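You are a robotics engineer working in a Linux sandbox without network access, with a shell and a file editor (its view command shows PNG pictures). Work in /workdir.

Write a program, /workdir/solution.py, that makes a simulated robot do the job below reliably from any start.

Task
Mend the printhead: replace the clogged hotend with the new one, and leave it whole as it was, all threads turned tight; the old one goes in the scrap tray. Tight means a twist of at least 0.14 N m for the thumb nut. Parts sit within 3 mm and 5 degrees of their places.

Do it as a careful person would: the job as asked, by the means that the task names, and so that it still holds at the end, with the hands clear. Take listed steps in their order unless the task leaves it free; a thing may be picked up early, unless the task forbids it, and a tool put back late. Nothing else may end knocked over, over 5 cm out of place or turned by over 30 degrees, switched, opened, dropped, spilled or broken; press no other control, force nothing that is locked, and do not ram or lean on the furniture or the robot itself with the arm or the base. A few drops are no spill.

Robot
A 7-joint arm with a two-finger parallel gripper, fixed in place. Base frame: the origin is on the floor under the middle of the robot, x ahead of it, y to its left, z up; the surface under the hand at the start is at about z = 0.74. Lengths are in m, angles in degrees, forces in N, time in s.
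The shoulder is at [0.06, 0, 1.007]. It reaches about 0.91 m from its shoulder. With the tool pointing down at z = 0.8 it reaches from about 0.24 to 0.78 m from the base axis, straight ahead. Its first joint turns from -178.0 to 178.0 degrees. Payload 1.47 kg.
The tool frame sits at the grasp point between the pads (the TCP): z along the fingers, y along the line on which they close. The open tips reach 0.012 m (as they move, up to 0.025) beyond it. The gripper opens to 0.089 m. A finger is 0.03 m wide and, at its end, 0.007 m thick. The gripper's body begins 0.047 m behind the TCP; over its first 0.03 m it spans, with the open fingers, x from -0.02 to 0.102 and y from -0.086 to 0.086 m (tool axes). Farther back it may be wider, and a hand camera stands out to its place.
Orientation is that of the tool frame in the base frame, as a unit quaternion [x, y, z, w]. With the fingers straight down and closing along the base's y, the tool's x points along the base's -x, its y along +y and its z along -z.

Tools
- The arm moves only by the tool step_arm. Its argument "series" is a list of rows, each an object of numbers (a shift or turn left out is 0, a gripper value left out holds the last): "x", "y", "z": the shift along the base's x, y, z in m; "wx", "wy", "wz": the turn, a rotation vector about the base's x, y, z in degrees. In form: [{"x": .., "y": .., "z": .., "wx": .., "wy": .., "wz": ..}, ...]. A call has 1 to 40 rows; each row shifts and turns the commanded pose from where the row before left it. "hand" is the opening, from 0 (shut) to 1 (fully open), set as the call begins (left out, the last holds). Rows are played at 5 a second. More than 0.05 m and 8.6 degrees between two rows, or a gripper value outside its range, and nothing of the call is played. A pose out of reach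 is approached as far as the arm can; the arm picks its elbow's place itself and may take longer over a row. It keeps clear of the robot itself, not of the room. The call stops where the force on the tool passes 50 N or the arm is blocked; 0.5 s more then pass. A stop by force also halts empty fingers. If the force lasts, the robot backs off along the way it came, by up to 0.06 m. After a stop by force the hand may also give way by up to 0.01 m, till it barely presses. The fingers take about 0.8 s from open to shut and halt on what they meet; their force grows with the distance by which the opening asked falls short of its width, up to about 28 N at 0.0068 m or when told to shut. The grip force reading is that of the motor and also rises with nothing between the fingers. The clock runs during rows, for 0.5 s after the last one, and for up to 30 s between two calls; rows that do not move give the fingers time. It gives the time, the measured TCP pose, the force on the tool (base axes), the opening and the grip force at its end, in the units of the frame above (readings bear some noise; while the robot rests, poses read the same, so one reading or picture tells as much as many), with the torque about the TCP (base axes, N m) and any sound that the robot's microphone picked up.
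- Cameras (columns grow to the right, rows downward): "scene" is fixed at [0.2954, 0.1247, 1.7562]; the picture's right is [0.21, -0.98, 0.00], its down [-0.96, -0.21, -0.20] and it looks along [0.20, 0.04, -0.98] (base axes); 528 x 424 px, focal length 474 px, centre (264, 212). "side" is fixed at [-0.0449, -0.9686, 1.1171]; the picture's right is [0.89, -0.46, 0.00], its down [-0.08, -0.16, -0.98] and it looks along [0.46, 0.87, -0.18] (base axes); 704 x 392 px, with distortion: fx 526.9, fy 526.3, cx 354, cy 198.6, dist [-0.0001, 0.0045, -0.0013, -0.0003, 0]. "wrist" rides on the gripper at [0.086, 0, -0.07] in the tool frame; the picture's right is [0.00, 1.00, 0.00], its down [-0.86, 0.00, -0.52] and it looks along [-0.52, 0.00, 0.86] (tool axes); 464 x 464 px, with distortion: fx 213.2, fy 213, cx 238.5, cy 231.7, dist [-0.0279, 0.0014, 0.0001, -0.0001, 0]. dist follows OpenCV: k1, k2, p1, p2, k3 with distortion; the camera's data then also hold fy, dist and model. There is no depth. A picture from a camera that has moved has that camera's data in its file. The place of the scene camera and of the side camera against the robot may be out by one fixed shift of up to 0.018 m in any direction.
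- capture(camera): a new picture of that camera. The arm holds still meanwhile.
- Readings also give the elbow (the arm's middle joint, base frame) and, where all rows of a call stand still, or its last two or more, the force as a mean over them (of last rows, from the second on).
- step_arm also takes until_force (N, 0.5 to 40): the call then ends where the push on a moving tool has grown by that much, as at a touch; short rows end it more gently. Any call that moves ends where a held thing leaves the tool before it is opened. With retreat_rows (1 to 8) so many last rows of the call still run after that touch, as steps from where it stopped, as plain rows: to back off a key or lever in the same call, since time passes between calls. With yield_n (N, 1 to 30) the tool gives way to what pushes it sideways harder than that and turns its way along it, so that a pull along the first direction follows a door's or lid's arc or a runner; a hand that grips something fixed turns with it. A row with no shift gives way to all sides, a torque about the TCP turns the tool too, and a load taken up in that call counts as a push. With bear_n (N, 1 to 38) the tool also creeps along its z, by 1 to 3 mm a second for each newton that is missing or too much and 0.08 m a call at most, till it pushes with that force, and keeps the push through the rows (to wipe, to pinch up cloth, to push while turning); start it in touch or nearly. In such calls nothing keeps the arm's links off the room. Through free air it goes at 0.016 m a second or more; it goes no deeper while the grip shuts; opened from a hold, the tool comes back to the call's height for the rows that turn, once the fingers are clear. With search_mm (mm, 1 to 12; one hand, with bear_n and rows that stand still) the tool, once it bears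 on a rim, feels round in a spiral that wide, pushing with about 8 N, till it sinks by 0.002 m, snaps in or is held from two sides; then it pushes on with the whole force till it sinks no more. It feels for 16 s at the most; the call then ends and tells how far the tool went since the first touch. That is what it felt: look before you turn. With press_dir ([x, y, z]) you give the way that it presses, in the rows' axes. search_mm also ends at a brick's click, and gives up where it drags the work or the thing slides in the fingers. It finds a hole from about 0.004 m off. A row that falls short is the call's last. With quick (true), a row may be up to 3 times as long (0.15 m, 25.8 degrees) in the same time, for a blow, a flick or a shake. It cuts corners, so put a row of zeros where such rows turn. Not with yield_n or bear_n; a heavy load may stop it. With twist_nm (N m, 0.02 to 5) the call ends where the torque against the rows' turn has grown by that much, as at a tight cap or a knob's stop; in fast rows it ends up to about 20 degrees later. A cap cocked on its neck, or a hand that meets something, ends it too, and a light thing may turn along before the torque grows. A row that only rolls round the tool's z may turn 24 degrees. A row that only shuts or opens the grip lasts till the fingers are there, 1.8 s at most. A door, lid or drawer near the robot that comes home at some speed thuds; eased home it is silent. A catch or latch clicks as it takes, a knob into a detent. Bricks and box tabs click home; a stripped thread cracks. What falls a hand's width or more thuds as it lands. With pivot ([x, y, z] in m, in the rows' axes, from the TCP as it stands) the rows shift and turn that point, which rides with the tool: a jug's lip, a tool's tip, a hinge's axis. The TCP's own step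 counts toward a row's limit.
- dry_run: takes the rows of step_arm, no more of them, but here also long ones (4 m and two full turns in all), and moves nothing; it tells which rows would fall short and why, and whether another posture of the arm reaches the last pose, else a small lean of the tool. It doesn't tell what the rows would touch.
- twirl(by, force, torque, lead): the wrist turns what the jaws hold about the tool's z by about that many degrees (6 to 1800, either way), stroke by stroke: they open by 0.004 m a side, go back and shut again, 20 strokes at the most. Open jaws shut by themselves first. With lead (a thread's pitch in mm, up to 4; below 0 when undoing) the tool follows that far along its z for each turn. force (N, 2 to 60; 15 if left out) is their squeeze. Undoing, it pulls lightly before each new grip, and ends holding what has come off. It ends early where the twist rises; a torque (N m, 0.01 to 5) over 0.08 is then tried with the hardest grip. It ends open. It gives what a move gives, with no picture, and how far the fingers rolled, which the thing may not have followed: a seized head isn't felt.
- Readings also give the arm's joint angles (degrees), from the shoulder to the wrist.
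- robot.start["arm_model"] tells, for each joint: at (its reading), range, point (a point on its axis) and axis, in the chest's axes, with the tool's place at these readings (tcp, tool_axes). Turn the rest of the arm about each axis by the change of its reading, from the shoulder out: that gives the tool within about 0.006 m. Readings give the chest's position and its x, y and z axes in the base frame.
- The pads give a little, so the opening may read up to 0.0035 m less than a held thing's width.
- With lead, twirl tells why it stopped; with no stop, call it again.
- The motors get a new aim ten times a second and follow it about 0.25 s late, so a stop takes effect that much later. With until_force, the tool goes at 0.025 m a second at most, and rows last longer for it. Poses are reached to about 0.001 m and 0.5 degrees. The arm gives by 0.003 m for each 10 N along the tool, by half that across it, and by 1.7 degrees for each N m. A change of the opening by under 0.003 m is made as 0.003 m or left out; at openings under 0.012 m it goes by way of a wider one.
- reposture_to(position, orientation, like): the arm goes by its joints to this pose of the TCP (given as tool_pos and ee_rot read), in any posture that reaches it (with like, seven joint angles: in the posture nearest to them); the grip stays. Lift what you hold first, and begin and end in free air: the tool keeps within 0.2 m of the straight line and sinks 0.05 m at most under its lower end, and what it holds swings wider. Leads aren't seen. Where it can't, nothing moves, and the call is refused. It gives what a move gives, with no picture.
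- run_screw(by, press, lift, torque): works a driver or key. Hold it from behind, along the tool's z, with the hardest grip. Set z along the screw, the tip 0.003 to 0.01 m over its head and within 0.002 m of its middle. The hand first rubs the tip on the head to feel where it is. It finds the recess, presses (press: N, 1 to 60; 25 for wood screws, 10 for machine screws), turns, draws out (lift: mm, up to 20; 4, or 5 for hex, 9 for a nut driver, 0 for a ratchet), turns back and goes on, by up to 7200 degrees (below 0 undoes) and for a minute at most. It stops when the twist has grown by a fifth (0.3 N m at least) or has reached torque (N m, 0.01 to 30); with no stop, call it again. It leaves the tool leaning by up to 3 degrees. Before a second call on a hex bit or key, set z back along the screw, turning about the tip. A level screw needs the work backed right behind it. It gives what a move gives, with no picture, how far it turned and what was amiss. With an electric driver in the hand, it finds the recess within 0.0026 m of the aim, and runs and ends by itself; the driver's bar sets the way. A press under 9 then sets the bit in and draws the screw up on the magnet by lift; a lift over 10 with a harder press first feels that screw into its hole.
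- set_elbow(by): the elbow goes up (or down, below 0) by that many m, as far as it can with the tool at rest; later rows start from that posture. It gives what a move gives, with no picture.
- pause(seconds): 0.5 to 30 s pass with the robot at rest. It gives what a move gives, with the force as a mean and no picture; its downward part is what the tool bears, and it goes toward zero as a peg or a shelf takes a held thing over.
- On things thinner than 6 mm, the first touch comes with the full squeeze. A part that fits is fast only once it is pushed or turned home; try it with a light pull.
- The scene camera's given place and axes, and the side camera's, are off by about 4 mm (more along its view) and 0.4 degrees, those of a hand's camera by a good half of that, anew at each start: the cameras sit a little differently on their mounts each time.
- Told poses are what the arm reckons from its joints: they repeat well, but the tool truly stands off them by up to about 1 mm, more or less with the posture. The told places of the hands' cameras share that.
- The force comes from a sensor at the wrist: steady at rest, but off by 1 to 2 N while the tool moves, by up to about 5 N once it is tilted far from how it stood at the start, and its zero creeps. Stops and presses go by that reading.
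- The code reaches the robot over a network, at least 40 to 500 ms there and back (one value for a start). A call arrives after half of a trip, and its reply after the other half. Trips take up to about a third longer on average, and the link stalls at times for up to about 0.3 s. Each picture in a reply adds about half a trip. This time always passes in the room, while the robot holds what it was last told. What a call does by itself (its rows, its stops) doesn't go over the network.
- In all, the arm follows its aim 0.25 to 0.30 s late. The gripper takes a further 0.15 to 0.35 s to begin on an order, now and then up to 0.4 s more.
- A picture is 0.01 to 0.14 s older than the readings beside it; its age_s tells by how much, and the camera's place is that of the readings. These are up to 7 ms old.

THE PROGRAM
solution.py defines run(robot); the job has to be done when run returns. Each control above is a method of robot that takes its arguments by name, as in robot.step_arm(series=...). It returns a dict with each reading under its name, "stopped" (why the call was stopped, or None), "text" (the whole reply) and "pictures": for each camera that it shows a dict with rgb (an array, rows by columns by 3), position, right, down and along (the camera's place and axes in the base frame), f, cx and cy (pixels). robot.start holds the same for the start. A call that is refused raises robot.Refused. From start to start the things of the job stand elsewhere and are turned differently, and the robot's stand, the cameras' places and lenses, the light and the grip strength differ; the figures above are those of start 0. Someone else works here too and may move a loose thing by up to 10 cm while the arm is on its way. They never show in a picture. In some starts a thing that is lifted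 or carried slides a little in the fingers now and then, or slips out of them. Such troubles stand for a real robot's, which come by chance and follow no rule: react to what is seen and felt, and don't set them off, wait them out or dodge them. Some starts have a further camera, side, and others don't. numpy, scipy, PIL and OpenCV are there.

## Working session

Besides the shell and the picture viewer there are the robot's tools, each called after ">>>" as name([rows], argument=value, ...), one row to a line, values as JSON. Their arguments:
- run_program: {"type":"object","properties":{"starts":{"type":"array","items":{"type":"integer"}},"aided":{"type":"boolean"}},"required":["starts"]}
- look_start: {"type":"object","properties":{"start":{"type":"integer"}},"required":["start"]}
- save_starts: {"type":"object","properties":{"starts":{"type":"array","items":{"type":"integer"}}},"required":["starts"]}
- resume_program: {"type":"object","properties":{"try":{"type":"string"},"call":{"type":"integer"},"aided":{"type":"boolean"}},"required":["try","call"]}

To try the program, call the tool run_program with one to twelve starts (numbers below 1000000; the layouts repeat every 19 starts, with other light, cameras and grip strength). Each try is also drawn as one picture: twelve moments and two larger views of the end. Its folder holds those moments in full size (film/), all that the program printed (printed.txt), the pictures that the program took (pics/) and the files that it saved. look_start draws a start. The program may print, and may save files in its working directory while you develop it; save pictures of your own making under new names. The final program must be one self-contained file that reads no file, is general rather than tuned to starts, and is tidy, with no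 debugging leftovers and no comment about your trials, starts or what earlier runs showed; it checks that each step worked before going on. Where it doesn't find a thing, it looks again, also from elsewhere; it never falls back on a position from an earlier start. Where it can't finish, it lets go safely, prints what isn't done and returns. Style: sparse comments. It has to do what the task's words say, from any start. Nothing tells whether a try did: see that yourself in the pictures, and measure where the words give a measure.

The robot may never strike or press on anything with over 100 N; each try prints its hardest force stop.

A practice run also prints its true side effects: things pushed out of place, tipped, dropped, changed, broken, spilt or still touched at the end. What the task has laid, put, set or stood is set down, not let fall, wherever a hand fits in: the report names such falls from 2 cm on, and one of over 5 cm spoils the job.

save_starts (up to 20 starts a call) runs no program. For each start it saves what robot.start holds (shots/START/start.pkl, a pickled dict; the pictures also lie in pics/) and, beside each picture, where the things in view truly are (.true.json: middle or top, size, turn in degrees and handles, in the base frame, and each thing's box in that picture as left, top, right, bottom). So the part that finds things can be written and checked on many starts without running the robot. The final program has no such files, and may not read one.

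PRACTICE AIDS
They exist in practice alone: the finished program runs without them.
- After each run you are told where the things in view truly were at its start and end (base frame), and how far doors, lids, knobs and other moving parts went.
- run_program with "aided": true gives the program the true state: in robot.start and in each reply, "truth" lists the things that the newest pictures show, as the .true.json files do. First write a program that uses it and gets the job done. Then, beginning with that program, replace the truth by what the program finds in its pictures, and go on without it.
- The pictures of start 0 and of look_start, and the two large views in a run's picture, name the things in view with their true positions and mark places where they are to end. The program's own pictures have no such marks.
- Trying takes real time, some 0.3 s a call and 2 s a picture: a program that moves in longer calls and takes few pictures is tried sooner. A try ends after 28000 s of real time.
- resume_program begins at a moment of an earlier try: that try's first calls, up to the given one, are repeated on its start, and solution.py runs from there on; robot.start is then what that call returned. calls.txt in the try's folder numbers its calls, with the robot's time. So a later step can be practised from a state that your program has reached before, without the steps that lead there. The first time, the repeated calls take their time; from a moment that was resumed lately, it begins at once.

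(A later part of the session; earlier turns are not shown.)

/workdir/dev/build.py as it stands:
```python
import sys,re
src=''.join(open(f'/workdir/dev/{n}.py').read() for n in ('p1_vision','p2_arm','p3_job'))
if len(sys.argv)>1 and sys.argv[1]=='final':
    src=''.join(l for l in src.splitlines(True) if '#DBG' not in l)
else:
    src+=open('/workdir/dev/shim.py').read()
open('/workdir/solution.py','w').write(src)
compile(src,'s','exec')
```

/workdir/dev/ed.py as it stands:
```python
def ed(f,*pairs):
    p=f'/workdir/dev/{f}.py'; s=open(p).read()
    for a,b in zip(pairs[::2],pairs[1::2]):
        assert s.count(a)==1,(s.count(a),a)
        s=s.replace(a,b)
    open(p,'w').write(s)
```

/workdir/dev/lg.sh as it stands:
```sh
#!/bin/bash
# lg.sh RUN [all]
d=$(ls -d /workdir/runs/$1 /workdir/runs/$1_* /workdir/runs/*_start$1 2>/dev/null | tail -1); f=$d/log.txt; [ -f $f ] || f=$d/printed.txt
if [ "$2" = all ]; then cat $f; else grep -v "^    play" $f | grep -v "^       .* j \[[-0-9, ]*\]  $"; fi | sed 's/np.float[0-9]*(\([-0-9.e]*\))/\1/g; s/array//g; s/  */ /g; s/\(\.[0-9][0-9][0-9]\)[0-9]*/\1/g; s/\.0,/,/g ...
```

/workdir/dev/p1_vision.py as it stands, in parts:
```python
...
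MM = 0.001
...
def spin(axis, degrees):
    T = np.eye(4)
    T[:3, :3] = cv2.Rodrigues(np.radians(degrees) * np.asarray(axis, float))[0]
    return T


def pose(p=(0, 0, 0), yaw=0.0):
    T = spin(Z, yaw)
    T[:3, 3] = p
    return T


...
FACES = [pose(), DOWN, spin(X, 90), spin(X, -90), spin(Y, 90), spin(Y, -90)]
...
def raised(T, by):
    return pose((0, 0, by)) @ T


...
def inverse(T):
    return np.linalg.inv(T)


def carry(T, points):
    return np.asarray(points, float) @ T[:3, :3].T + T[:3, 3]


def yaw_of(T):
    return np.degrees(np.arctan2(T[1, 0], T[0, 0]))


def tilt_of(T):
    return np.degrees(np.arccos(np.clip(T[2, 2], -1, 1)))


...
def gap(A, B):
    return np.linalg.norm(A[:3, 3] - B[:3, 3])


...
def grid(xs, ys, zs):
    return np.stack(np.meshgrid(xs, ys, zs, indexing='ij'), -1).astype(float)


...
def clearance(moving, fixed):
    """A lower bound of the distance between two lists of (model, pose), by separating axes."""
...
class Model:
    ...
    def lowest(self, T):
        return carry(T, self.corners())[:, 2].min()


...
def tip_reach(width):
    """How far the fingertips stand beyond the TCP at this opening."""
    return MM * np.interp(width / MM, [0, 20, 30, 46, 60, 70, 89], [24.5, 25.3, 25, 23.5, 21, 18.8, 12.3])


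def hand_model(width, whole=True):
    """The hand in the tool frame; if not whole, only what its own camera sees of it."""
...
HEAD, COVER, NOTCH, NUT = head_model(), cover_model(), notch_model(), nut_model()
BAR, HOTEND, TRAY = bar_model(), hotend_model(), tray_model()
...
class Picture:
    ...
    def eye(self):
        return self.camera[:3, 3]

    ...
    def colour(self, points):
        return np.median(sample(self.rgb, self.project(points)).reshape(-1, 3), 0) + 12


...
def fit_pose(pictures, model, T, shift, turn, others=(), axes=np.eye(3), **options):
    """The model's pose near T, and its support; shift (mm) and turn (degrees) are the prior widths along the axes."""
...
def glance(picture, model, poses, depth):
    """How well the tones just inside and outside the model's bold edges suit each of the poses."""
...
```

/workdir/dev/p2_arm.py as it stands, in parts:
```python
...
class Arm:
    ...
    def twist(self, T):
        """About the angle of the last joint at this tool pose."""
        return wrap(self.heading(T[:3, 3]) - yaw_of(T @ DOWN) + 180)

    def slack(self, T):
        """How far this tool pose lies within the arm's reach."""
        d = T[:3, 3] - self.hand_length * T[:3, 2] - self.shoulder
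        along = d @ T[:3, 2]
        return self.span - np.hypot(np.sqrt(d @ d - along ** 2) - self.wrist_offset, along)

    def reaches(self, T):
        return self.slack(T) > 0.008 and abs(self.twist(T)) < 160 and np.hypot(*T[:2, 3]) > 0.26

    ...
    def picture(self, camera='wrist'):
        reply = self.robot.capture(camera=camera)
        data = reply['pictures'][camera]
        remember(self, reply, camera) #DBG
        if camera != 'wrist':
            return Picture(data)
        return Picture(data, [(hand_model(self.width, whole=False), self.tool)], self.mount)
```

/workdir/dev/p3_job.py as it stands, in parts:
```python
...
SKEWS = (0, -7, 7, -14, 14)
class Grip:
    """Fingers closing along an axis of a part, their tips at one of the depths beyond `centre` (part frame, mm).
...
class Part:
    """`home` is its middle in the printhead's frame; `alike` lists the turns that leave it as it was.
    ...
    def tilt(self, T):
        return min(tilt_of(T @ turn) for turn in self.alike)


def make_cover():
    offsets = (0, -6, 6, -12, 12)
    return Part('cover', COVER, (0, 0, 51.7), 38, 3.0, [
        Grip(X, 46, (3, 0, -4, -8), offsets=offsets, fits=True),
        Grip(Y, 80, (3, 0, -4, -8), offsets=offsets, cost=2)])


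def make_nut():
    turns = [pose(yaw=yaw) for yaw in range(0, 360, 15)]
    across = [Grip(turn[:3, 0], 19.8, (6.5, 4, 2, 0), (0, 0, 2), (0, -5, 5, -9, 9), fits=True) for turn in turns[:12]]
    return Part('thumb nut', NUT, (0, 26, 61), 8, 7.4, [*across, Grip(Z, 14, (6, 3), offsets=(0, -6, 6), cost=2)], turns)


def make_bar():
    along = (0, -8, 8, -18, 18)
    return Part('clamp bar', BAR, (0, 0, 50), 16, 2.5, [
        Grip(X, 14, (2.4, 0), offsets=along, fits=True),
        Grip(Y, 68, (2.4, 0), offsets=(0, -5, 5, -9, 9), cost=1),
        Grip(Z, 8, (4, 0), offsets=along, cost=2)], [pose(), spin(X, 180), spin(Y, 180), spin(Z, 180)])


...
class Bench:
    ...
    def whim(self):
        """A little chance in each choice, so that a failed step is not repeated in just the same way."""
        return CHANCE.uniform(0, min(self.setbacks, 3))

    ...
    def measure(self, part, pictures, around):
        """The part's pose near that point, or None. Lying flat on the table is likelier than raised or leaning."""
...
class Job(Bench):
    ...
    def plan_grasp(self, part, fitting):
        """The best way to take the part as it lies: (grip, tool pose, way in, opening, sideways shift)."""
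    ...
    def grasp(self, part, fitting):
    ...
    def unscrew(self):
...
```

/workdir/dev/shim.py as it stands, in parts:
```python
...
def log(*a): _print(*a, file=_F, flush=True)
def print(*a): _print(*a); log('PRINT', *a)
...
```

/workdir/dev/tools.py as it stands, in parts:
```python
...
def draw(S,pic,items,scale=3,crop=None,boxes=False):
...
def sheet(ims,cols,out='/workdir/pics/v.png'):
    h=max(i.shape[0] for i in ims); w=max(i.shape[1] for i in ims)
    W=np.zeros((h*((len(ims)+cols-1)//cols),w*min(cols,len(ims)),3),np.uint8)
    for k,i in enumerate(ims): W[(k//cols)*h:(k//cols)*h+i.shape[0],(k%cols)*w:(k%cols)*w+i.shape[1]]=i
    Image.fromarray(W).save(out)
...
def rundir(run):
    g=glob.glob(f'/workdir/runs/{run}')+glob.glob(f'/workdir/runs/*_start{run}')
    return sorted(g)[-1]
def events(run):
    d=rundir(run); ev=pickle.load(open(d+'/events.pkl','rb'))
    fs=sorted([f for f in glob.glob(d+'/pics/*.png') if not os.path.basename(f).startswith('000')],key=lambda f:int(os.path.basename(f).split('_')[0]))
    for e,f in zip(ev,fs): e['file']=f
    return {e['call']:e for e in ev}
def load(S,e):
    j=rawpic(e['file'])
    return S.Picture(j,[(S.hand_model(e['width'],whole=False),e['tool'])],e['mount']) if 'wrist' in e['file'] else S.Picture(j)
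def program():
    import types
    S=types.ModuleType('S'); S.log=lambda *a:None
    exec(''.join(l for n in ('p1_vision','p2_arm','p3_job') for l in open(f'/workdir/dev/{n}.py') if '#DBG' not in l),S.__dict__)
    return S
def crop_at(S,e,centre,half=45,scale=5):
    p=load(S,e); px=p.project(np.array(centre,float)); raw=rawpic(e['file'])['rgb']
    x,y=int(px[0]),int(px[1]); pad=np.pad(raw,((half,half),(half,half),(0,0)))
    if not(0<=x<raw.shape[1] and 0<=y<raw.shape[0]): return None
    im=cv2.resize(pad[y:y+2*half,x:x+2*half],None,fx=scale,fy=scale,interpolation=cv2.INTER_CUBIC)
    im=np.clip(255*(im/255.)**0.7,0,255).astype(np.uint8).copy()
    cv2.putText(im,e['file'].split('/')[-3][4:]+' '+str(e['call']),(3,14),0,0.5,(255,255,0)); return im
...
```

```bash
cd /workdir/dev; python3 - <<'E'
from ed import ed
ed('p3_job',
"""SKEWS = (0, -7, 7, -14, 14)
""","""SKEWS = (0, -2.5, 2.5, -5, 5)
""",
"""                yield cost, frame @ spin(Y, lean) @ pose((offset * MM, 0, depth * MM - tip_reach(self.width))), down
""",
"""                yield cost, frame @ spin(Y, lean) @ pose((offset * MM, 0, depth * MM - tip_reach(self.width))), down

    def skewed(self, tool, skew):
        \"\"\"The tool leaning sideways, one fingertip that many mm above the other; the squeeze then rolls the part.\"\"\"
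        tips = pose((0, 0, tip_reach(self.width) - 5 * MM))
        return tool @ tips @ spin(X, np.degrees(skew * MM / max(self.width, 0.018))) @ inverse(tips)
""",
"""        \"\"\"The best way to take the part as it lies: (grip, tool pose, way in, opening, sideways shift).\"\"\"
        choices = [(cost + abs(self.arm.twist(tool)) / 60 + self.whim(), grip, tool, down)
                   for grip in part.grips for cost, tool, down in grip.choices(part.pose)]
        best, plan, things = np.inf, None, self.things(part)
        for cost, grip, tool, down in sorted(choices, key=first):
            if cost >= best:
                break
            held, hand = inverse(tool) @ part.pose, hand_model(grip.width + 2 * MM)
            if hand.lowest(tool) < self.table + 0.8 * MM:
                continue
""",
"""        \"\"\"The best way to take the part as it lies: (grip, hold, tool pose, way in, opening, sideways shift).\"\"\"
        choices = [(cost + abs(self.arm.twist(tool)) / 60 + self.whim(), grip, tool, down)
                   for grip in part.grips for cost, tool, down in grip.choices(part.pose)]
        choices = [(cost + 1.5 * abs(skew), skew, *rest) for cost, *rest in choices for skew in SKEWS]
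        best, plan, things, itself = np.inf, None, self.things(part), [(part.model, part.pose)]
        for cost, skew, grip, square, down in sorted(choices, key=first):
            if cost >= best:
                break
            held, tool, hand = inverse(square) @ part.pose, grip.skewed(square, skew), hand_model(grip.width + 2 * MM)
            if hand.lowest(tool) < self.table + 0.8 * MM or not self.arm.reaches(tool):
                continue
""",
"""            if part is not self.nut and clearance([(hand, tool)], [(part.model, part.pose)]) < 0:
""","""            if part is not self.nut and clearance([(hand, square)], itself) < 0:
""",
"""                free = clearance(way, things) / MM
""","""                free = clearance(way, things + itself if skew else things) / MM
""",
"""                    best, plan = total, (grip, tool, down, opening, shift * MM)
""","""                    best, plan = total, (grip, held, tool, down, opening, shift * MM)
""",
"""np.round((inverse(plan[1]) @ part.pose)[:3, 3] * 1e3, 1), 'twist', round(self.arm.twist(plan[1])), 'lean', round(np.degrees(np.arcsin(plan[1][2, 0]))), plan[3:]) #DBG""",
"""np.round(plan[1][:3, 3] * 1e3, 1), 'twist', round(self.arm.twist(plan[2])), 'lean', np.round(np.degrees(np.arcsin(plan[2][2, :2]))), plan[4:]) #DBG""",
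"""        grip, tool, down, opening, shift = self.plan_grasp(part, fitting)
        held = inverse(tool) @ part.pose
""","""        grip, held, tool, down, opening, shift = self.plan_grasp(part, fitting)
        stance = inverse(part.pose) @ tool
""",
"""        tool = part.pose @ inverse(held)
        target""","""        tool = part.pose @ stance
        target""",
"""        grip = self.grasp(part, fitting)
        if part is self.nut and tilt_of(part.pose) < 10 and gap(part.pose, self.head @ part.home) < part.entry:
            self.unscrew()
""","""        home = self.head @ part.home
        threaded = part is self.nut and gap(part.pose, home) < part.entry
        if threaded:
            part.pose = raised(home, (part.pose - home)[2, 3])
        grip = self.grasp(part, fitting)
        if threaded:
            self.unscrew()
""",
"""        \"\"\"The clogged hotend is told from the new one by its scorched, brown block.\"\"\"
        if part.model is not HOTEND:
            return True
        block = carry(T, MM * grid((21, 23, 25), (-3, 0, 3), (-2, 2)))
        red, _, blue = np.median([np.log(picture.colour(block) / self.white) for picture in pictures], 0)
        log('    tint', part.name, round(red - blue, 2)) #DBG
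        return (red - blue > 0.25) == (part is self.old)
""","""        \"\"\"Whether the thing at T has the part's hue; the clogged hotend is known by its scorched, brown block.\"\"\"
        def hue(middle, spread):
            points = carry(T, MM * (middle + spread * grid(*[(-1, 0, 1)] * 3)))
            red, green, blue = np.median([np.log(picture.colour(points) / self.white) for picture in pictures], 0)
            log('    hue', part.name, round(red - green, 2), round(blue - green, 2)) #DBG
            return np.array([red, blue]) - green

        _, anchor, size = part.model.blob
        if np.linalg.norm(hue(anchor, size / 2) - part.hue) > 0.5:
            return False
        return part.model is not HOTEND or (hue((23, 0, 0), 2.5) @ (1, -1) > 0.25) == (part is self.old)
""",
"""    It may first meet its seat `entry` above home, and has gone in once it is no more than `rest` above (mm).\"\"\"

    def __init__(self, name, model, home=(0, 0, 0), entry=0, rest=0, grips=(), alike=(np.eye(4),)):
        self.name, self.model, self.grips, self.alike = name, model, grips, alike
""","""    `hue` is the logarithm of its red and of its blue over its green.
    It may first meet its seat `entry` above home, and has gone in once it is no more than `rest` above (mm).\"\"\"

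    def __init__(self, name, model, hue, home=(0, 0, 0), entry=0, rest=0, grips=(), alike=(np.eye(4),)):
        self.name, self.model, self.hue, self.grips, self.alike = name, model, hue, grips, alike
""",
"Part('cover', COVER, (0, 0, 51.7)", "Part('cover', COVER, (0, 0), (0, 0, 51.7)",
"Part('thumb nut', NUT, (0, 26, 61), 8, 7.4, [*across, Grip(Z, 14, (6, 3), offsets=(0, -6, 6), cost=2)], turns)",
"Part('thumb nut', NUT, (0.05, 0), (0, 26, 61), 8, 7.4, [*across, by_its_faces], turns)",
"    return Part('thumb nut'", "    by_its_faces = Grip(Z, 14, (6, 3), offsets=(0, -6, 6), cost=2)\n    return Part('thumb nut'",
"Part('clamp bar', BAR, (0, 0, 50)", "Part('clamp bar', BAR, (1.05, -0.25), (0, 0, 50)",
"Part(name, HOTEND, (0, 0, 38)", "Part(name, HOTEND, (-0.65, 0.8), (0, 0, 38)",
"""        self.cover, self.nut, self.bar, self.tray = make_cover(), make_nut(), make_bar(), Part('scrap tray', TRAY)
""","""        self.cover, self.nut, self.bar = make_cover(), make_nut(), make_bar()
        self.tray = Part('scrap tray', TRAY, (0.9, 0))
""",
)
E
cat > off.py <<'E'
# offline Job from a locate event
from tools import *
import pickle,time
def job_at(S,run,call):
    ev=events(run); e=ev[call]
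    n=int(run.split('start')[1])%19
    class R: start=pickle.load(open(f'/workdir/shots/{n}/start.pkl','rb')); Refused=RuntimeError
    J=S.Job(R); J.table,J.white,J.head,J.leaflet=e['table'],e['white'],e['head'],e['leaflet']
    for p in J.parts: p.pose=e['poses'].get(p.name)
    J.arm.tool=e['tool']; J.arm.mount=e['mount']
    part=[p for p in J.parts if p.name==e['locate']][0]
    calls=sorted(ev); i=calls.index(call)
    return J,part,[load(S,ev[k]) for k in calls[i-2:i+1]],e
def locates(pattern):
    for d in sorted(glob.glob('/workdir/runs/'+pattern)):
        run=d.split('/')[-1]
        for c,e in sorted(events(run).items()):
            if e.get('locate'): yield run,c,e
E
cat > t.py <<'E'
from off import *
S=program()
for run,c,e in locates('023_start[46]'):
    if e['locate']=='new hotend' and e['found'] is not None and c>100:
        J,part,pics,e=job_at(S,run,c); part.pose=e['found']
        t=time.time()
        try:
            g,held,tool,down,op,sh=J.plan_grasp(part,part.tilt(part.pose)<0.5)
            print(run,c,g.width,np.round(held[:3,3]*1e3,1),np.round(np.degrees(np.arcsin(tool[2,:2]))),round(J.arm.twist(tool)),op,sh,round(J.arm.slack(tool),3),round(time.time()-t,1))
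        except S.Mishap as m: print(run,c,m,time.time()-t)
for run,c,e in locates('023_start18'):
    if e['locate']=='scrap tray':
        J,part,pics,e=job_at(S,run,c); T=J.measure(part,pics,e['guess']); print(c,np.round(e['guess']*1e3),T is not None and np.round(T[:3,3]*1e3))
E
python3 t.py
```

```text
023_start4 119 0.0484 [-11.  -11.2  19.1] [ 8. -3.] -8 0.060399999999999995 0.003 0.024 0.9
023_start4 126 0.0484 [-11.  -11.2  19.1] [8. 0.] -7 0.060399999999999995 0.003 0.025 0.7
023_start4 152 0.0484 [  0.  -11.2  19.1] [0. 0.] -1 0.0624 0.0 0.264 0.0
023_start6 109 0.0484 [-11.  -11.2  19.1] [0. 0.] 2 0.0624 0.0 0.1 0.1
023_start6 140 0.0484 [ -4.  -11.2  19.1] [45. -0.] 13 0.0624 0.0 0.148 0.4
023_start6 166 0.0484 [  0.  -11.2  19.1] [-0. -0.] -1 0.0624 0.0 0.364 0.0
30 [ 636. -260.  739.] [ 619. -250.  739.]
36 [607.  -7. 739.] False
42 [599.  70. 739.] False
50 [828. 273. 739.] False
56 [828. 106. 739.] False
64 [598. 100. 739.] False
70 [828. 213. 739.] False
82 [827.   3. 739.] False
91 [ 835. -220.  739.] False
99 [828. -96. 739.] False
108 [ 638. -233.  739.] [ 619. -249.  739.]
```

```bash
cd /workdir/dev; nproc; cat > mc.py <<'E'
from off import *
import multiprocessing as mp, collections
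S=program()
runs=[(r,c) for r,c,e in locates('023_start*') if e['locate']=='clamp bar']
def one(seed):
    rng=np.random.default_rng(seed); run,c=runs[seed%len(runs)]
    J,_,_,e=job_at(S,run,c)
    for p in J.parts[:5]: p.pose=None
    part=[J.cover,J.nut,J.bar,J.new][(seed//len(runs))%4]
    for _ in range(1000):
        face=S.FACES[rng.choice(6,p={'cover':[.3,.2,.2,.2,.05,.05],'thumb nut':[.4,.4,.05,.05,.05,.05],'clamp bar':[.4,.4,0,0,.1,.1]}.get(part.name,[.3,.3,.2,.2,0,0]))]
        T=J.head@S.pose((rng.uniform(-.16,.2),rng.uniform(-.16,.16),0),rng.uniform(0,360))@face
        T=S.raised(T,J.table-part.model.lowest(T))
        if S.clearance([(part.model,T)],J.things(part))<0: T=S.raised(T,0.0041)
        cl=S.clearance([(part.model,S.raised(T,0.02*0))],J.things(part))
        if 0<cl<0.02: break
    part.pose=T
    try:
        g,held,tool,down,op,sh=J.plan_grasp(part,part.tilt(T)<0.5); r='ok'
    except S.Mishap: r='fail'
    return part.name,r,run[9:],np.round((S.inverse(J.head)@T)[:3,3]*1e3).tolist(),round(S.yaw_of(S.inverse(J.head)@T)),round(S.tilt_of(T)),round(float(np.hypot(*T[:2,3])),2)
if __name__=='__main__':
    with mp.Pool(4) as P: R=P.map(one,range(int(sys.argv[1])),4)
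    print(collections.Counter(r[:2] for r in R))
    for r in sorted(R):
        if r[1]=='fail': print(r)
E
OMP_NUM_THREADS=1 timeout 550 python3 mc.py 600
```

```text
2
```

```bash
cd /workdir/dev; python3 - <<'E'
from ed import ed
ed('mc',"""    part.pose=T
    try:""","""    part.pose=T; t=time.time()
    try:""","""    return part.name,r,""","""    if time.time()-t>5: print(seed,part.name,r,round(time.time()-t),flush=True)
    return part.name,r,""","mp.Pool(4)","mp.Pool(2)")
E
OMP_NUM_THREADS=1 OPENBLAS_NUM_THREADS=1 timeout 400 python3 mc.py 96
```

```text
10 thumb nut ok 6
6 thumb nut ok 9
11 thumb nut ok 11
7 thumb nut ok 14
32 thumb nut ok 7
34 thumb nut ok 9
54 thumb nut ok 18
58 thumb nut ok 7
82 thumb nut ok 5
78 thumb nut ok 13
79 thumb nut ok 8
Counter({('thumb nut', 'ok'): 24, ('clamp bar', 'ok'): 24, ('new hotend', 'ok'): 24, ('cover', 'ok'): 23, ('cover', 'fail'): 1})
('cover', 'fail', '4', [24.0, 152.0, 23.0], 29, 90, 0.86)
```

```bash
cd /workdir/dev; python3 build.py; (OMP_NUM_THREADS=1 OPENBLAS_NUM_THREADS=1 timeout 1500 python3 mc.py 720 > mc.out 2>&1 &)
```

```text
(no output)
```

>>> run_program(starts=[951,952,953,954,955,956,957,958,959,960,961,962], aided=true)

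```text
start 951: the program ran to its end; ended at 1569 s after 426 calls; force stops 0; side effects: none; picture: runs/024_start951/film.png
truly, at the start (base frame, m): new hotend middle [0.631, 0.273, 0.748], turned 84.0 degrees; head cover middle [0.59, 0.026, 0.792], turned -90.0 degrees; clogged hotend middle [0.59, 0.015, 0.778], turned -90.0 degrees; scrap tray top [0.62, -0.25, 0.744], turned 90.0 degrees; small pad middle [0.58, 0.29, 0.742], turned -90.0 degrees
truly, at the end (base frame, m): new hotend middle [0.59, 0.015, 0.778], turned -91.0 degrees; head cover middle [0.59, 0.026, 0.792], turned -90.0 degrees; clogged hotend middle [0.63, -0.254, 0.752], turned -24.0 degrees; scrap tray top [0.62, -0.25, 0.744], turned 90.0 degrees; leaflet middle [0.785, 0.151, 0.873], turned -86.0 degrees; small pad middle [0.58, 0.29, 0.742], turned -90.0 degrees; scrap tray middle [0.62, -0.25, 0.751], turned -90.0 degrees
Trying again: the clogged hotend slipped out of the fingers.
Trying again: the new hotend is no longer where it was.
Trying again: the clamp bar is no longer where it was.
The printhead is mended.

start 952: the program ran to its end; ended at 837 s after 240 calls; force stops 0; side effects: none; picture: runs/024_start952/film.png
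truly, at the start (base frame, m): new hotend middle [0.762, 0.105, 0.748], turned 133.0 degrees; head cover middle [0.64, -0.024, 0.792], turned -90.0 degrees; clogged hotend middle [0.64, -0.035, 0.778], turned -90.0 degrees; scrap tray top [0.67, -0.3, 0.744], turned 90.0 degrees; scrap tray middle [0.67, -0.3, 0.751], turned -90.0 degrees
truly, at the end (base frame, m): new hotend middle [0.64, -0.035, 0.778], turned -90.0 degrees; head cover middle [0.64, -0.024, 0.792], turned -90.0 degrees; clogged hotend middle [0.677, -0.31, 0.752], turned -71.0 degrees; scrap tray top [0.67, -0.3, 0.744], turned 90.0 degrees; leaflet middle [0.92, 0.031, 0.873], turned -94.0 degrees; small pad middle [0.63, 0.24, 0.742], turned -90.0 degrees; scrap tray middle [0.67, -0.3, 0.751], turned -90.0 degrees
The printhead is mended.

start 953: the program ran to its end; ended at 2149 s after 490 calls; force stops 0; side effects: none; picture: runs/024_start953/film.png
truly, at the start (base frame, m): new hotend middle [0.641, 0.361, 0.748], turned 176.0 degrees; head cover middle [0.64, 0.176, 0.792], turned -90.0 degrees; clogged hotend middle [0.64, 0.165, 0.778], turned -90.0 degrees; scrap tray top [0.67, -0.1, 0.744], turned 90.0 degrees
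truly, at the end (base frame, m): new hotend middle [0.64, 0.165, 0.778], turned -90.0 degrees; head cover middle [0.64, 0.176, 0.792], turned -90.0 degrees; clogged hotend middle [0.666, -0.09, 0.752], turned 110.0 degrees; scrap tray top [0.67, -0.1, 0.744], turned 90.0 degrees; leaflet middle [0.872, 0.238, 0.873], turned -83.0 degrees; small pad middle [0.63, 0.44, 0.742], turned -90.0 degrees; scrap tray middle [0.67, -0.1, 0.751], turned -90.0 degrees
Trying again: the thumb nut slipped out of the fingers.
Trying again: a finger met something at the thumb nut.
Trying again: the thumb nut is no longer where it was.
Trying again: there is no room to grip the thumb nut.
Trying again: the grip on the thumb nut failed.
Trying again: there is no room to grip the thumb nut.
Trying again: the thumb nut slipped out of the fingers.
The printhead is mended.

start 954: the program ran to its end; ended at 808 s after 274 calls; force stops 0; side effects: none; picture: runs/024_start954/film.png
truly, at the start (base frame, m): new hotend middle [0.753, 0.209, 0.752], turned -65.0 degrees; head cover middle [0.69, 0.176, 0.792], turned -90.0 degrees; clogged hotend middle [0.69, 0.165, 0.778], turned -90.0 degrees; scrap tray top [0.72, -0.1, 0.744], turned 90.0 degrees
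truly, at the end (base frame, m): new hotend middle [0.69, 0.165, 0.778], turned -90.0 degrees; head cover middle [0.69, 0.176, 0.792], turned -90.0 degrees; clogged hotend middle [0.717, -0.089, 0.752], turned 112.0 degrees; scrap tray top [0.72, -0.1, 0.744], turned 90.0 degrees; leaflet middle [0.983, 0.128, 0.873], turned -87.0 degrees; small pad middle [0.68, 0.44, 0.742], turned -90.0 degrees; scrap tray middle [0.72, -0.1, 0.751], turned -90.0 degrees
The printhead is mended.

start 955: the program ran to its end; ended at 832 s after 255 calls; force stops 0; side effects: none; picture: runs/024_start955/film.png
truly, at the start (base frame, m): new hotend middle [0.714, 0.245, 0.748], turned 35.0 degrees; head cover middle [0.64, 0.076, 0.792], turned -90.0 degrees; clogged hotend middle [0.64, 0.065, 0.778], turned -90.0 degrees; scrap tray top [0.67, -0.2, 0.744], turned 90.0 degrees
truly, at the end (base frame, m): new hotend middle [0.64, 0.065, 0.778], turned -90.0 degrees; head cover middle [0.64, 0.076, 0.792], turned -90.0 degrees; clogged hotend middle [0.67, -0.191, 0.752], turned 102.0 degrees; scrap tray top [0.67, -0.2, 0.744], turned 90.0 degrees; leaflet middle [0.899, 0.023, 0.873], turned -77.0 degrees; small pad middle [0.63, 0.34, 0.742], turned -90.0 degrees; scrap tray middle [0.67, -0.2, 0.751], turned -90.0 degrees
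The printhead is mended.

start 956: the program ran to its end; ended at 767 s after 240 calls; force stops 0; side effects: none; picture: runs/024_start956/film.png
truly, at the start (base frame, m): new hotend middle [0.65, 0.173, 0.752], turned -75.0 degrees; head cover middle [0.59, 0.176, 0.792], turned -90.0 degrees; clogged hotend middle [0.59, 0.165, 0.778], turned -90.0 degrees; scrap tray top [0.62, -0.1, 0.744], turned 90.0 degrees; small pad middle [0.58, 0.44, 0.742], turned -90.0 degrees
truly, at the end (base frame, m): new hotend middle [0.59, 0.165, 0.778], turned -90.0 degrees; head cover middle [0.59, 0.176, 0.792], turned -90.0 degrees; clogged hotend middle [0.617, -0.089, 0.752], turned 111.0 degrees; scrap tray top [0.62, -0.1, 0.744], turned 90.0 degrees; leaflet middle [0.875, 0.17, 0.873], turned -83.0 degrees; small pad middle [0.58, 0.44, 0.742], turned -90.0 degrees; scrap tray middle [0.62, -0.1, 0.751], turned -90.0 degrees
The printhead is mended.

start 957: the program ran to its end; ended at 754 s after 237 calls; force stops 0; side effects: none; picture: runs/024_start957/film.png
truly, at the start (base frame, m): new hotend middle [0.495, 0.355, 0.748], turned -161.0 degrees; head cover middle [0.59, 0.226, 0.792], turned -90.0 degrees; clogged hotend middle [0.59, 0.215, 0.778], turned -90.0 degrees; scrap tray top [0.62, -0.05, 0.744], turned 90.0 degrees; scrap tray middle [0.62, -0.05, 0.751], turned -90.0 degrees
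truly, at the end (base frame, m): new hotend middle [0.59, 0.215, 0.778], turned -90.0 degrees; head cover middle [0.59, 0.226, 0.792], turned -90.0 degrees; clogged hotend middle [0.617, -0.041, 0.752], turned 116.0 degrees; scrap tray top [0.62, -0.05, 0.744], turned 90.0 degrees; leaflet middle [0.824, 0.123, 0.873], turned -96.0 degrees; small pad middle [0.58, 0.49, 0.742], turned -90.0 degrees; scrap tray middle [0.62, -0.05, 0.751], turned -90.0 degrees
The printhead is mended.

start 958: the program ran to its end; ended at 864 s after 250 calls; force stops 0; side effects: none; picture: runs/024_start958/film.png
truly, at the start (base frame, m): new hotend middle [0.572, 0.467, 0.748], turned 31.0 degrees; head cover middle [0.64, 0.126, 0.792], turned -90.0 degrees; clogged hotend middle [0.64, 0.115, 0.778], turned -90.0 degrees; scrap tray top [0.67, -0.15, 0.744], turned 90.0 degrees
truly, at the end (base frame, m): new hotend middle [0.64, 0.115, 0.778], turned -90.0 degrees; head cover middle [0.64, 0.126, 0.792], turned -90.0 degrees; clogged hotend middle [0.668, -0.14, 0.752], turned 107.0 degrees; scrap tray top [0.67, -0.15, 0.744], turned 90.0 degrees; leaflet middle [0.866, 0.248, 0.873], turned -88.0 degrees; small pad middle [0.63, 0.39, 0.742], turned -90.0 degrees; scrap tray middle [0.67, -0.15, 0.751], turned -90.0 degrees
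The printhead is mended.

start 959: the program ran to its end; ended at 891 s after 289 calls; force stops 0; side effects: none; picture: runs/024_start959/film.png
truly, at the start (base frame, m): new hotend middle [0.585, 0.274, 0.753], turned -132.0 degrees; head cover middle [0.59, 0.076, 0.792], turned -90.0 degrees; clogged hotend middle [0.59, 0.065, 0.778], turned -90.0 degrees; scrap tray top [0.62, -0.2, 0.744], turned 90.0 degrees; small pad middle [0.574, 0.318, 0.742], turned -97.0 degrees
truly, at the end (base frame, m): new hotend middle [0.59, 0.065, 0.778], turned -90.0 degrees; head cover middle [0.59, 0.076, 0.792], turned -90.0 degrees; clogged hotend middle [0.623, -0.19, 0.752], turned 70.0 degrees; scrap tray top [0.62, -0.2, 0.744], turned 90.0 degrees; leaflet middle [0.831, 0.05, 0.873], turned -100.0 degrees; small pad middle [0.574, 0.318, 0.742], turned -97.0 degrees; scrap tray middle [0.62, -0.2, 0.751], turned -90.0 degrees
Trying again: the clogged hotend slipped out of the fingers.
The printhead is mended.

start 960: the program ran to its end; ended at 803 s after 245 calls; force stops 0; side effects: none; picture: runs/024_start960/film.png
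truly, at the start (base frame, m): new hotend middle [0.702, 0.027, 0.748], turned 66.0 degrees; head cover middle [0.59, 0.126, 0.792], turned -90.0 degrees; clogged hotend middle [0.59, 0.115, 0.778], turned -90.0 degrees; scrap tray top [0.62, -0.15, 0.744], turned 90.0 degrees
truly, at the end (base frame, m): new hotend middle [0.59, 0.115, 0.778], turned -90.0 degrees; head cover middle [0.59, 0.126, 0.792], turned -90.0 degrees; clogged hotend middle [0.615, -0.137, 0.752], turned 105.0 degrees; scrap tray top [0.62, -0.15, 0.744], turned 90.0 degrees; leaflet middle [0.887, 0.111, 0.873], turned -84.0 degrees; small pad middle [0.58, 0.39, 0.742], turned -90.0 degrees; scrap tray middle [0.62, -0.15, 0.751], turned -90.0 degrees
The printhead is mended.

start 961: the program ran to its end; ended at 764 s after 243 calls; force stops 0; side effects: none; picture: runs/024_start961/film.png
truly, at the start (base frame, m): new hotend middle [0.533, 0.184, 0.752], turned -121.0 degrees; head cover middle [0.59, 0.076, 0.792], turned -90.0 degrees; clogged hotend middle [0.59, 0.065, 0.778], turned -90.0 degrees; scrap tray top [0.62, -0.2, 0.744], turned 90.0 degrees; scrap tray middle [0.62, -0.2, 0.751], turned -90.0 degrees
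truly, at the end (base frame, m): new hotend middle [0.59, 0.065, 0.778], turned -89.0 degrees; head cover middle [0.59, 0.076, 0.792], turned -90.0 degrees; clogged hotend middle [0.615, -0.188, 0.752], turned 115.0 degrees; scrap tray top [0.62, -0.2, 0.744], turned 90.0 degrees; leaflet middle [0.809, 0.081, 0.873], turned -97.0 degrees; small pad middle [0.58, 0.34, 0.742], turned -90.0 degrees; scrap tray middle [0.62, -0.2, 0.751], turned -90.0 degrees
The printhead is mended.

start 962: the program ran to its end; ended at 826 s after 245 calls; force stops 0; side effects: none; picture: runs/024_start962/film.png
truly, at the start (base frame, m): new hotend middle [0.577, 0.302, 0.748], turned 75.0 degrees; head cover middle [0.64, 0.126, 0.792], turned -90.0 degrees; clogged hotend middle [0.64, 0.115, 0.778], turned -90.0 degrees; scrap tray top [0.67, -0.15, 0.744], turned 90.0 degrees
truly, at the end (base frame, m): new hotend middle [0.64, 0.115, 0.778], turned -90.0 degrees; head cover middle [0.64, 0.126, 0.792], turned -90.0 degrees; clogged hotend middle [0.667, -0.14, 0.752], turned 106.0 degrees; scrap tray top [0.67, -0.15, 0.744], turned 90.0 degrees; leaflet middle [0.874, 0.145, 0.873], turned -90.0 degrees; small pad middle [0.63, 0.39, 0.742], turned -90.0 degrees; scrap tray middle [0.67, -0.15, 0.751], turned -90.0 degrees
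The printhead is mended.
```

```bash
cd /workdir/dev; cat mc.out | tail -32; ./lg.sh 024_start953 | awk '/PRINT Trying/{f=1} /STEP take_off \[.clamp/{f=0} f' | grep -vE "^ hue| way .* 0\.[0-3][0-9]* \[" | cut -c1-170 | head -120
```

```text
439 thumb nut ok 6
451 new hotend ok 10
441 thumb nut ok 34
455 new hotend ok 13
456 cover ok 8
462 thumb nut ok 5
463 thumb nut ok 7
442 thumb nut ok 40
465 thumb nut ok 11
466 thumb nut ok 13
486 thumb nut ok 12
487 thumb nut ok 5
513 thumb nut ok 7
511 thumb nut ok 11
515 thumb nut ok 17
535 thumb nut ok 16
575 new hotend ok 9
584 thumb nut ok 16
582 thumb nut ok 23
585 thumb nut ok 9
587 thumb nut ok 6
607 thumb nut ok 6
609 thumb nut ok 8
610 thumb nut ok 12
621 new hotend ok 7
631 thumb nut ok 6
634 thumb nut ok 15
654 thumb nut ok 6
657 thumb nut ok 8
679 thumb nut ok 11
682 thumb nut ok 15
704 thumb nut ok 5
PRINT Trying again: the thumb nut slipped out of the fingers.
STEP put_on ['thumb nut']
 locate thumb nut
 way 0.9 19 0.4 [606.6 120.7 761.4] 38 0
 way 0.8 27 0.45 [606.4 120.7 765.7] -68 58
 way 0.9 35 0.57 [628.8 166.2 784.3] -3 90
 way 0.8 27 0.56 [628.4 167.4 784.8] 172 98
 way 0.8 30 0.47 [606.3 125.3 756.5] -15 77
 way 0.9 35 0.57 [628.7 166.2 784.4] 178 90
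 way 0.8 26 0.55 [628.6 167.2 785.2] 146 97
 LOC none ([0.539, 0.076, 0.747], -62, 180)
@wrist192 seen [(0.64, [695, 187, 749.0], 93, 90), (0.63, [642, 257, 749.0], 109, 90), (0.62, [934, 74, 749.0], -174, 90)]
 way 0.8 21 0.42 [765. 186. 818.5] 12 48
 way 1.0 31 0.46 [696. 138.8 749.3] 90 90
 way 0.9 31 0.46 [696. 138.7 749. ] 179 90
 way 0.8 39 0.52 [689.2 137.1 755.1] -145 62
 way 0.9 8 0.44 [653.5 169.1 775.8] 109 0
 way 0.8 15 0.55 [659.1 169. 778.6] -166 51
 way 1.0 20 0.4 [695.2 174.5 748.9] 0 90
 way 0.9 22 0.41 [676.6 174.8 793.1] 15 90
 way 1.0 23 0.44 [696.1 244.9 748.8] -87 90
 way 0.9 18 0.4 [694. 241.6 746.8] 140 0
 way 0.8 29 0.51 [692.1 245.3 746.5] -127 61
 LOC thumb nut [689.2 137.1 755.1] -145 62 TRUE (([-150.2, -61.1, -8.1]), -62, 180)
@wrist204 way 1.0 22 0.42 [695.1 133.4 748.6] -108 90
 way 0.9 14 0.4 [694.2 131.8 746.2] -5 90
 way 0.8 40 0.54 [688.1 133.6 757. ] -115 63
 way 1.0 12 0.4 [694.9 160.4 749.1] -27 90
 way 0.8 28 0.46 [670.1 157.6 796.9] -160 60
 way 0.9 12 0.43 [649.7 167.2 781.5] 49 90
 way 0.8 16 0.43 [650.7 163.4 779.8] -96 65
 way 1.0 22 0.42 [695.8 169.3 749. ] -20 90
 way 0.8 21 0.44 [692.1 168.8 747.1] 116 63
 LOC thumb nut [688.1 133.6 757. ] -115 63 TRUE None
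 plan thumb nut 13.08 w 0.019 [-10.6 0. 22.5] twist 10 lean [-8. 9.] (0.033, 0.0)
@wrist206 hover [-1.89 0.13 0. ] 0.04 0.53
 714.7 [699.6 140.4 795.8] yaw -177.5 lean 12.1 F [0.4, -0.7, 0.1] w 0.033 j [24, 59, -18, 56, 8, 76, 8] stopped in row 5 TOUCH
PRINT Trying again: a finger met something at the thumb nut.
STEP put_on ['thumb nut']
 locate thumb nut
@wrist223 way 0.9 42 0.55 [651.5 159.3 778.6] -95 90
 way 0.8 30 0.52 [656.9 163.7 778.6] -112 68
 way 1.0 23 0.47 [680.7 132.2 749.3] 7 90
 way 0.9 34 0.47 [687.8 132.3 756.1] -136 90
 way 0.8 28 0.48 [680.6 136.8 754.2] 96 91
 way 0.9 30 0.47 [641.7 117.8 769.8] 79 90
 way 0.8 41 0.54 [635.4 120.8 762.8] 31 59
 LOC thumb nut [651.5 159.3 778.6] -95 90 TRUE (([-112.5, -83.3, -31.6]), -62, 180)
 way 0.9 12 0.62 [680.6 103.8 735.6] -21 90
 way 0.8 22 0.45 [676.9 111.9 744.9] 153 43
 way 0.8 20 0.46 [627.3 119.9 761. ] -151 53
 LOC thumb nut [680.6 103.8 735.6] -21 90 TRUE (([-141.6, -27.8, 11.4]), -62, 180)
 way 0.9 26 0.45 [684.5 136.3 755. ] -16 90
 way 0.8 25 0.43 [683.8 120.4 757.8] -59 67
 way 0.9 24 0.44 [628.3 118.7 768.3] 10 90
 way 0.8 35 0.48 [640. 120.9 763.6] 39 58
 way 0.8 15 0.43 [690.8 159.1 769.9] -6 58
 way 0.9 7 0.4 [648.6 159.6 773. ] 109 90
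 way 0.8 8 0.46 [645.1 166.8 781.8] 0 82
 LOC none None
@wrist237 seen [(0.71, [621, -63, 749.0], 176, 90), (0.67, [905, -25, 749.0], -6, 90), (0.66, [544, 80, 749.0], 148, 90)]
@wrist243 way 1.0 11 0.45 [630.3 -41.1 749.3] 129 90
 way 0.9 17 0.4 [627.1 -47.5 766.2] 76 90
 way 0.8 44 0.57 [629.9 -47.9 761.2] -101 66
 way 0.9 40 0.61 [ 625.4 -149.3 756.5] 18 90
 way 0.8 34 0.51 [ 630.3 -148. 761. ] -47 37
 way 1.0 13 0.46 [672.5 -85.4 749.2] -67 90
 way 0.9 11 0.5 [670.7 -81.6 744. ] 113 90
 way 0.8 23 0.48 [668.2 -80.6 751.1] 91 81
 way 0.9 25 0.42 [649.6 -84.5 800.8] -16 0
 way 0.8 35 0.47 [650.1 -83.3 801.9] 86 33
 LOC none ([0.539, 0.076, 0.747], -62, 180)
@wrist249 way 1.0 123 0.69 [538.2 75.4 747. ] -67 180
 way 0.9 63 0.6 [538.2 75.3 743.3] -8 0
 way 0.8 54 0.56 [536.4 76.8 741.4] 50 50
 way 0.9 8 0.41 [600.9 123.8 752.5] -19 90
 way 0.8 12 0.44 [601.2 125.2 751.9] 69 88
 LOC thumb nut [538.2 75.3 743.3] -8 0 TRUE (([0.8, 0.7, 3.7]), -62, 180)
 plan thumb nut 2.31 w 0.019 [-0. 0. 23.3] twist -13 lean [ 0. -0.] (0.033, 0.0)
@wrist251 hover [0.1 0.3 0. ] 0.07 0.7
@wrist261 hold thumb nut [-0.25 0.32 0.63] 0.47
 TRUE hold [ 0.5 0.2 -3.4] tilt 180 dyaw -54
@wrist263 hold thumb nut [-0.4 0.43 0.83] 0.53
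 TRUE hold [ 0.7 0.5 -3.8] tilt 180 dyaw -55
 head [ 0.18 0.14 -0. ] 0.07 0.94
 912.0 [665.1 176.3 820.6] yaw -165.1 lean 0.3 F [0, 0, 0.0] w 0.020 j [20, 40, -5, 84, 4, 56, -1] stopped in row 12 TOUCH
 height -3.34 [0.2 0.2]
 height -3.34 [0.2 0.2]
 height -3.34 [0.2 0.2]
 height -3.34 [0.2 0.2]
 height -3.34 [0.2 0.2]
@wrist277 check nut False 0.74
STEP put_on ['thumb nut']
 locate thumb nut
 way 0.9 40 0.51 [677.2 175.3 803.1] 161 90
 way 0.8 31 0.48 [671.2 174.4 801.7] 121 83
 way 0.9 26 0.44 [652.4 237.3 788.8] 122 90
 way 0.8 36 0.53 [654.3 233.1 792.2] 79 109
 way 0.8 18 0.68 [644.7 238.2 774.5] -69 48
 way 0.9 25 0.5 [646.8 160.9 777.2] 78 90
 way 0.8 31 0.57 [657.1 170.2 783.6] -155 90
 way 1.0 23 0.44 [693.6 136.3 749. ] -31 90
 way 0.9 32 0.48 [689.7 138.9 759.8] -129 90
 way 0.8 34 0.46 [685.9 137.6 760.7] -4 55
 LOC thumb nut [677.2 175.3 803.1] 161 90 TRUE (([-11.2, 1.7, -2.1]), 127, 180)
 plan thumb nut 12.27 w 0.019 [-6.9 0. 19.3] twist 37 lean [-16. 0.] (0.033, 0.0)
@wrist286 hover [ 0.8 1.43 -0. ] 0.16 0.27
PRINT Trying again: the thumb nut is no longer where it was.
STEP put_on ['thumb nut']
 locate thumb nut
 way 0.9 15 0.4 [649.2 237.3 782. ] -85 90
 way 0.8 25 0.51 [654.5 241.4 776. ] 42 42
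 way 0.9 34 0.45 [690.5 222.7 771.8] -15 0
 way 0.8 54 0.59 [693.3 220.4 781. ] 85 73
 way 0.9 26 0.43 [690.3 149.5 771.9] 75 0
 way 0.8 47 0.55 [693.2 155.5 781. ] -110 74
 way 0.9 26 0.48 [651.3 161.7 779.7] -133 90
 way 0.8 24 0.5 [652.6 165.9 777.8] -107 78
 way 0.9 23 0.46 [662.8 184.5 789.3] 16 0
 way 0.8 24 0.48 [660.5 183.6 790.1] 68 49
```

```bash
cd /workdir/dev; cat > t.py <<'E'
from off import *
S=program()
ims=[]
for run,cs in (('024_start953',None),('023_start0',None)):
  ev=events(run); calls=sorted(ev); seen=set()
  for i,c in enumerate(calls):
    e=ev[c]
    if e.get('locate')=='thumb nut':
        t=tru(e,'thumb nut')
        if t and np.hypot(*(e['guess']-t['centre'])[:2])<0.03 and (tuple(t['centre']),t['tilt']) not in seen:
            seen.add((tuple(t['centre']),t['tilt'])); print(run,c,t['centre'],t['tilt'],e['found'] is not None and np.round(e['found'][:3,3]*1e3))
            for k in calls[i-2:i+1]: ims.append(crop_at(S,ev[k],t['centre'],half=32,scale=4))
sheet(ims,6)
E
python3 t.py; tail -25 mc.out
```

```text
024_start953 167 [0.58, 0.041, 0.747] 0 [580.  41. 747.]
024_start953 249 [0.539, 0.076, 0.747] 180 [538.  75. 743.]
024_start953 284 [0.666, 0.177, 0.801] 180 [677. 175. 803.]
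024_start953 403 [0.563, 0.04, 0.747] 180 [563.  40. 747.]
024_start953 429 [0.504, 0.104, 0.747] 0 [503. 104. 747.]
023_start0 176 [0.531, -0.009, 0.747] 0 [531.  -8. 746.]
442 thumb nut ok 40
465 thumb nut ok 11
466 thumb nut ok 13
486 thumb nut ok 12
487 thumb nut ok 5
513 thumb nut ok 7
511 thumb nut ok 11
515 thumb nut ok 17
535 thumb nut ok 16
575 new hotend ok 9
584 thumb nut ok 16
582 thumb nut ok 23
585 thumb nut ok 9
587 thumb nut ok 6
607 thumb nut ok 6
609 thumb nut ok 8
610 thumb nut ok 12
621 new hotend ok 7
631 thumb nut ok 6
634 thumb nut ok 15
654 thumb nut ok 6
657 thumb nut ok 8
679 thumb nut ok 11
682 thumb nut ok 15
704 thumb nut ok 5
```

View /workdir/pics/v.png

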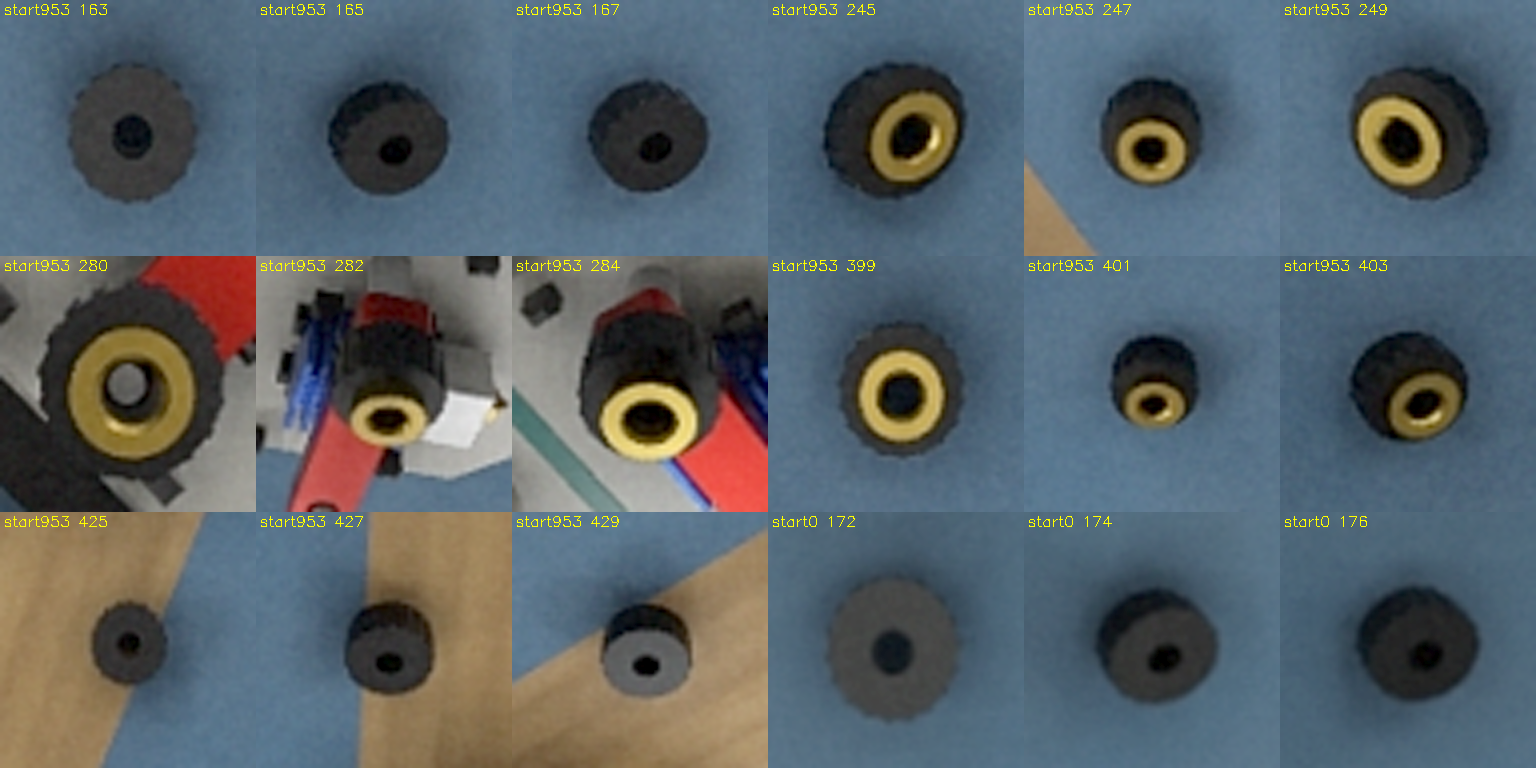

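```bash
cd /workdir/dev; tail -3 mc.out; pgrep -f mc.py; cat > t.py <<'E'
from off import *
S=program()
ims=[]
for run,c in (('024_start953',249),('024_start953',403),('024_start953',284)):
    J,part,pics,e=job_at(S,run,c); t=tru(e,'thumb nut')
    T,b=S.fit_pose(pics,S.NUT,S.pose(t['centre'])@S.DOWN,(3,3,2),(0,0,0),J.things(part))
    print(np.round(T[:3,3]*1e3,1),b,[S.glance(p,S.NUT,T[None],0.0025) for p in pics], J.table)
    for p in pics: ims.append(draw(S,p,[(S.NUT,T,J.things(part))],scale=7,crop='auto'))
sheet(ims,3)
E
python3 t.py
```

```text
679 thumb nut ok 11
682 thumb nut ok 15
704 thumb nut ok 5
[538.2  75.3 747.2] 0.761376534746873 [array([0.62556671]), array([0.68134575]), array([0.51476215])] 0.7392999996148807
[563.   39.7 746.7] 0.7380221669410199 [array([0.40537476]), array([0.79754519]), array([0.76921257])] 0.7392999996148807
[665.6 176.7 801.4] 0.5042453336329714 [array([0.4081237]), array([0.49356954]), array([0.72203934])] 0.7392999996148807
```

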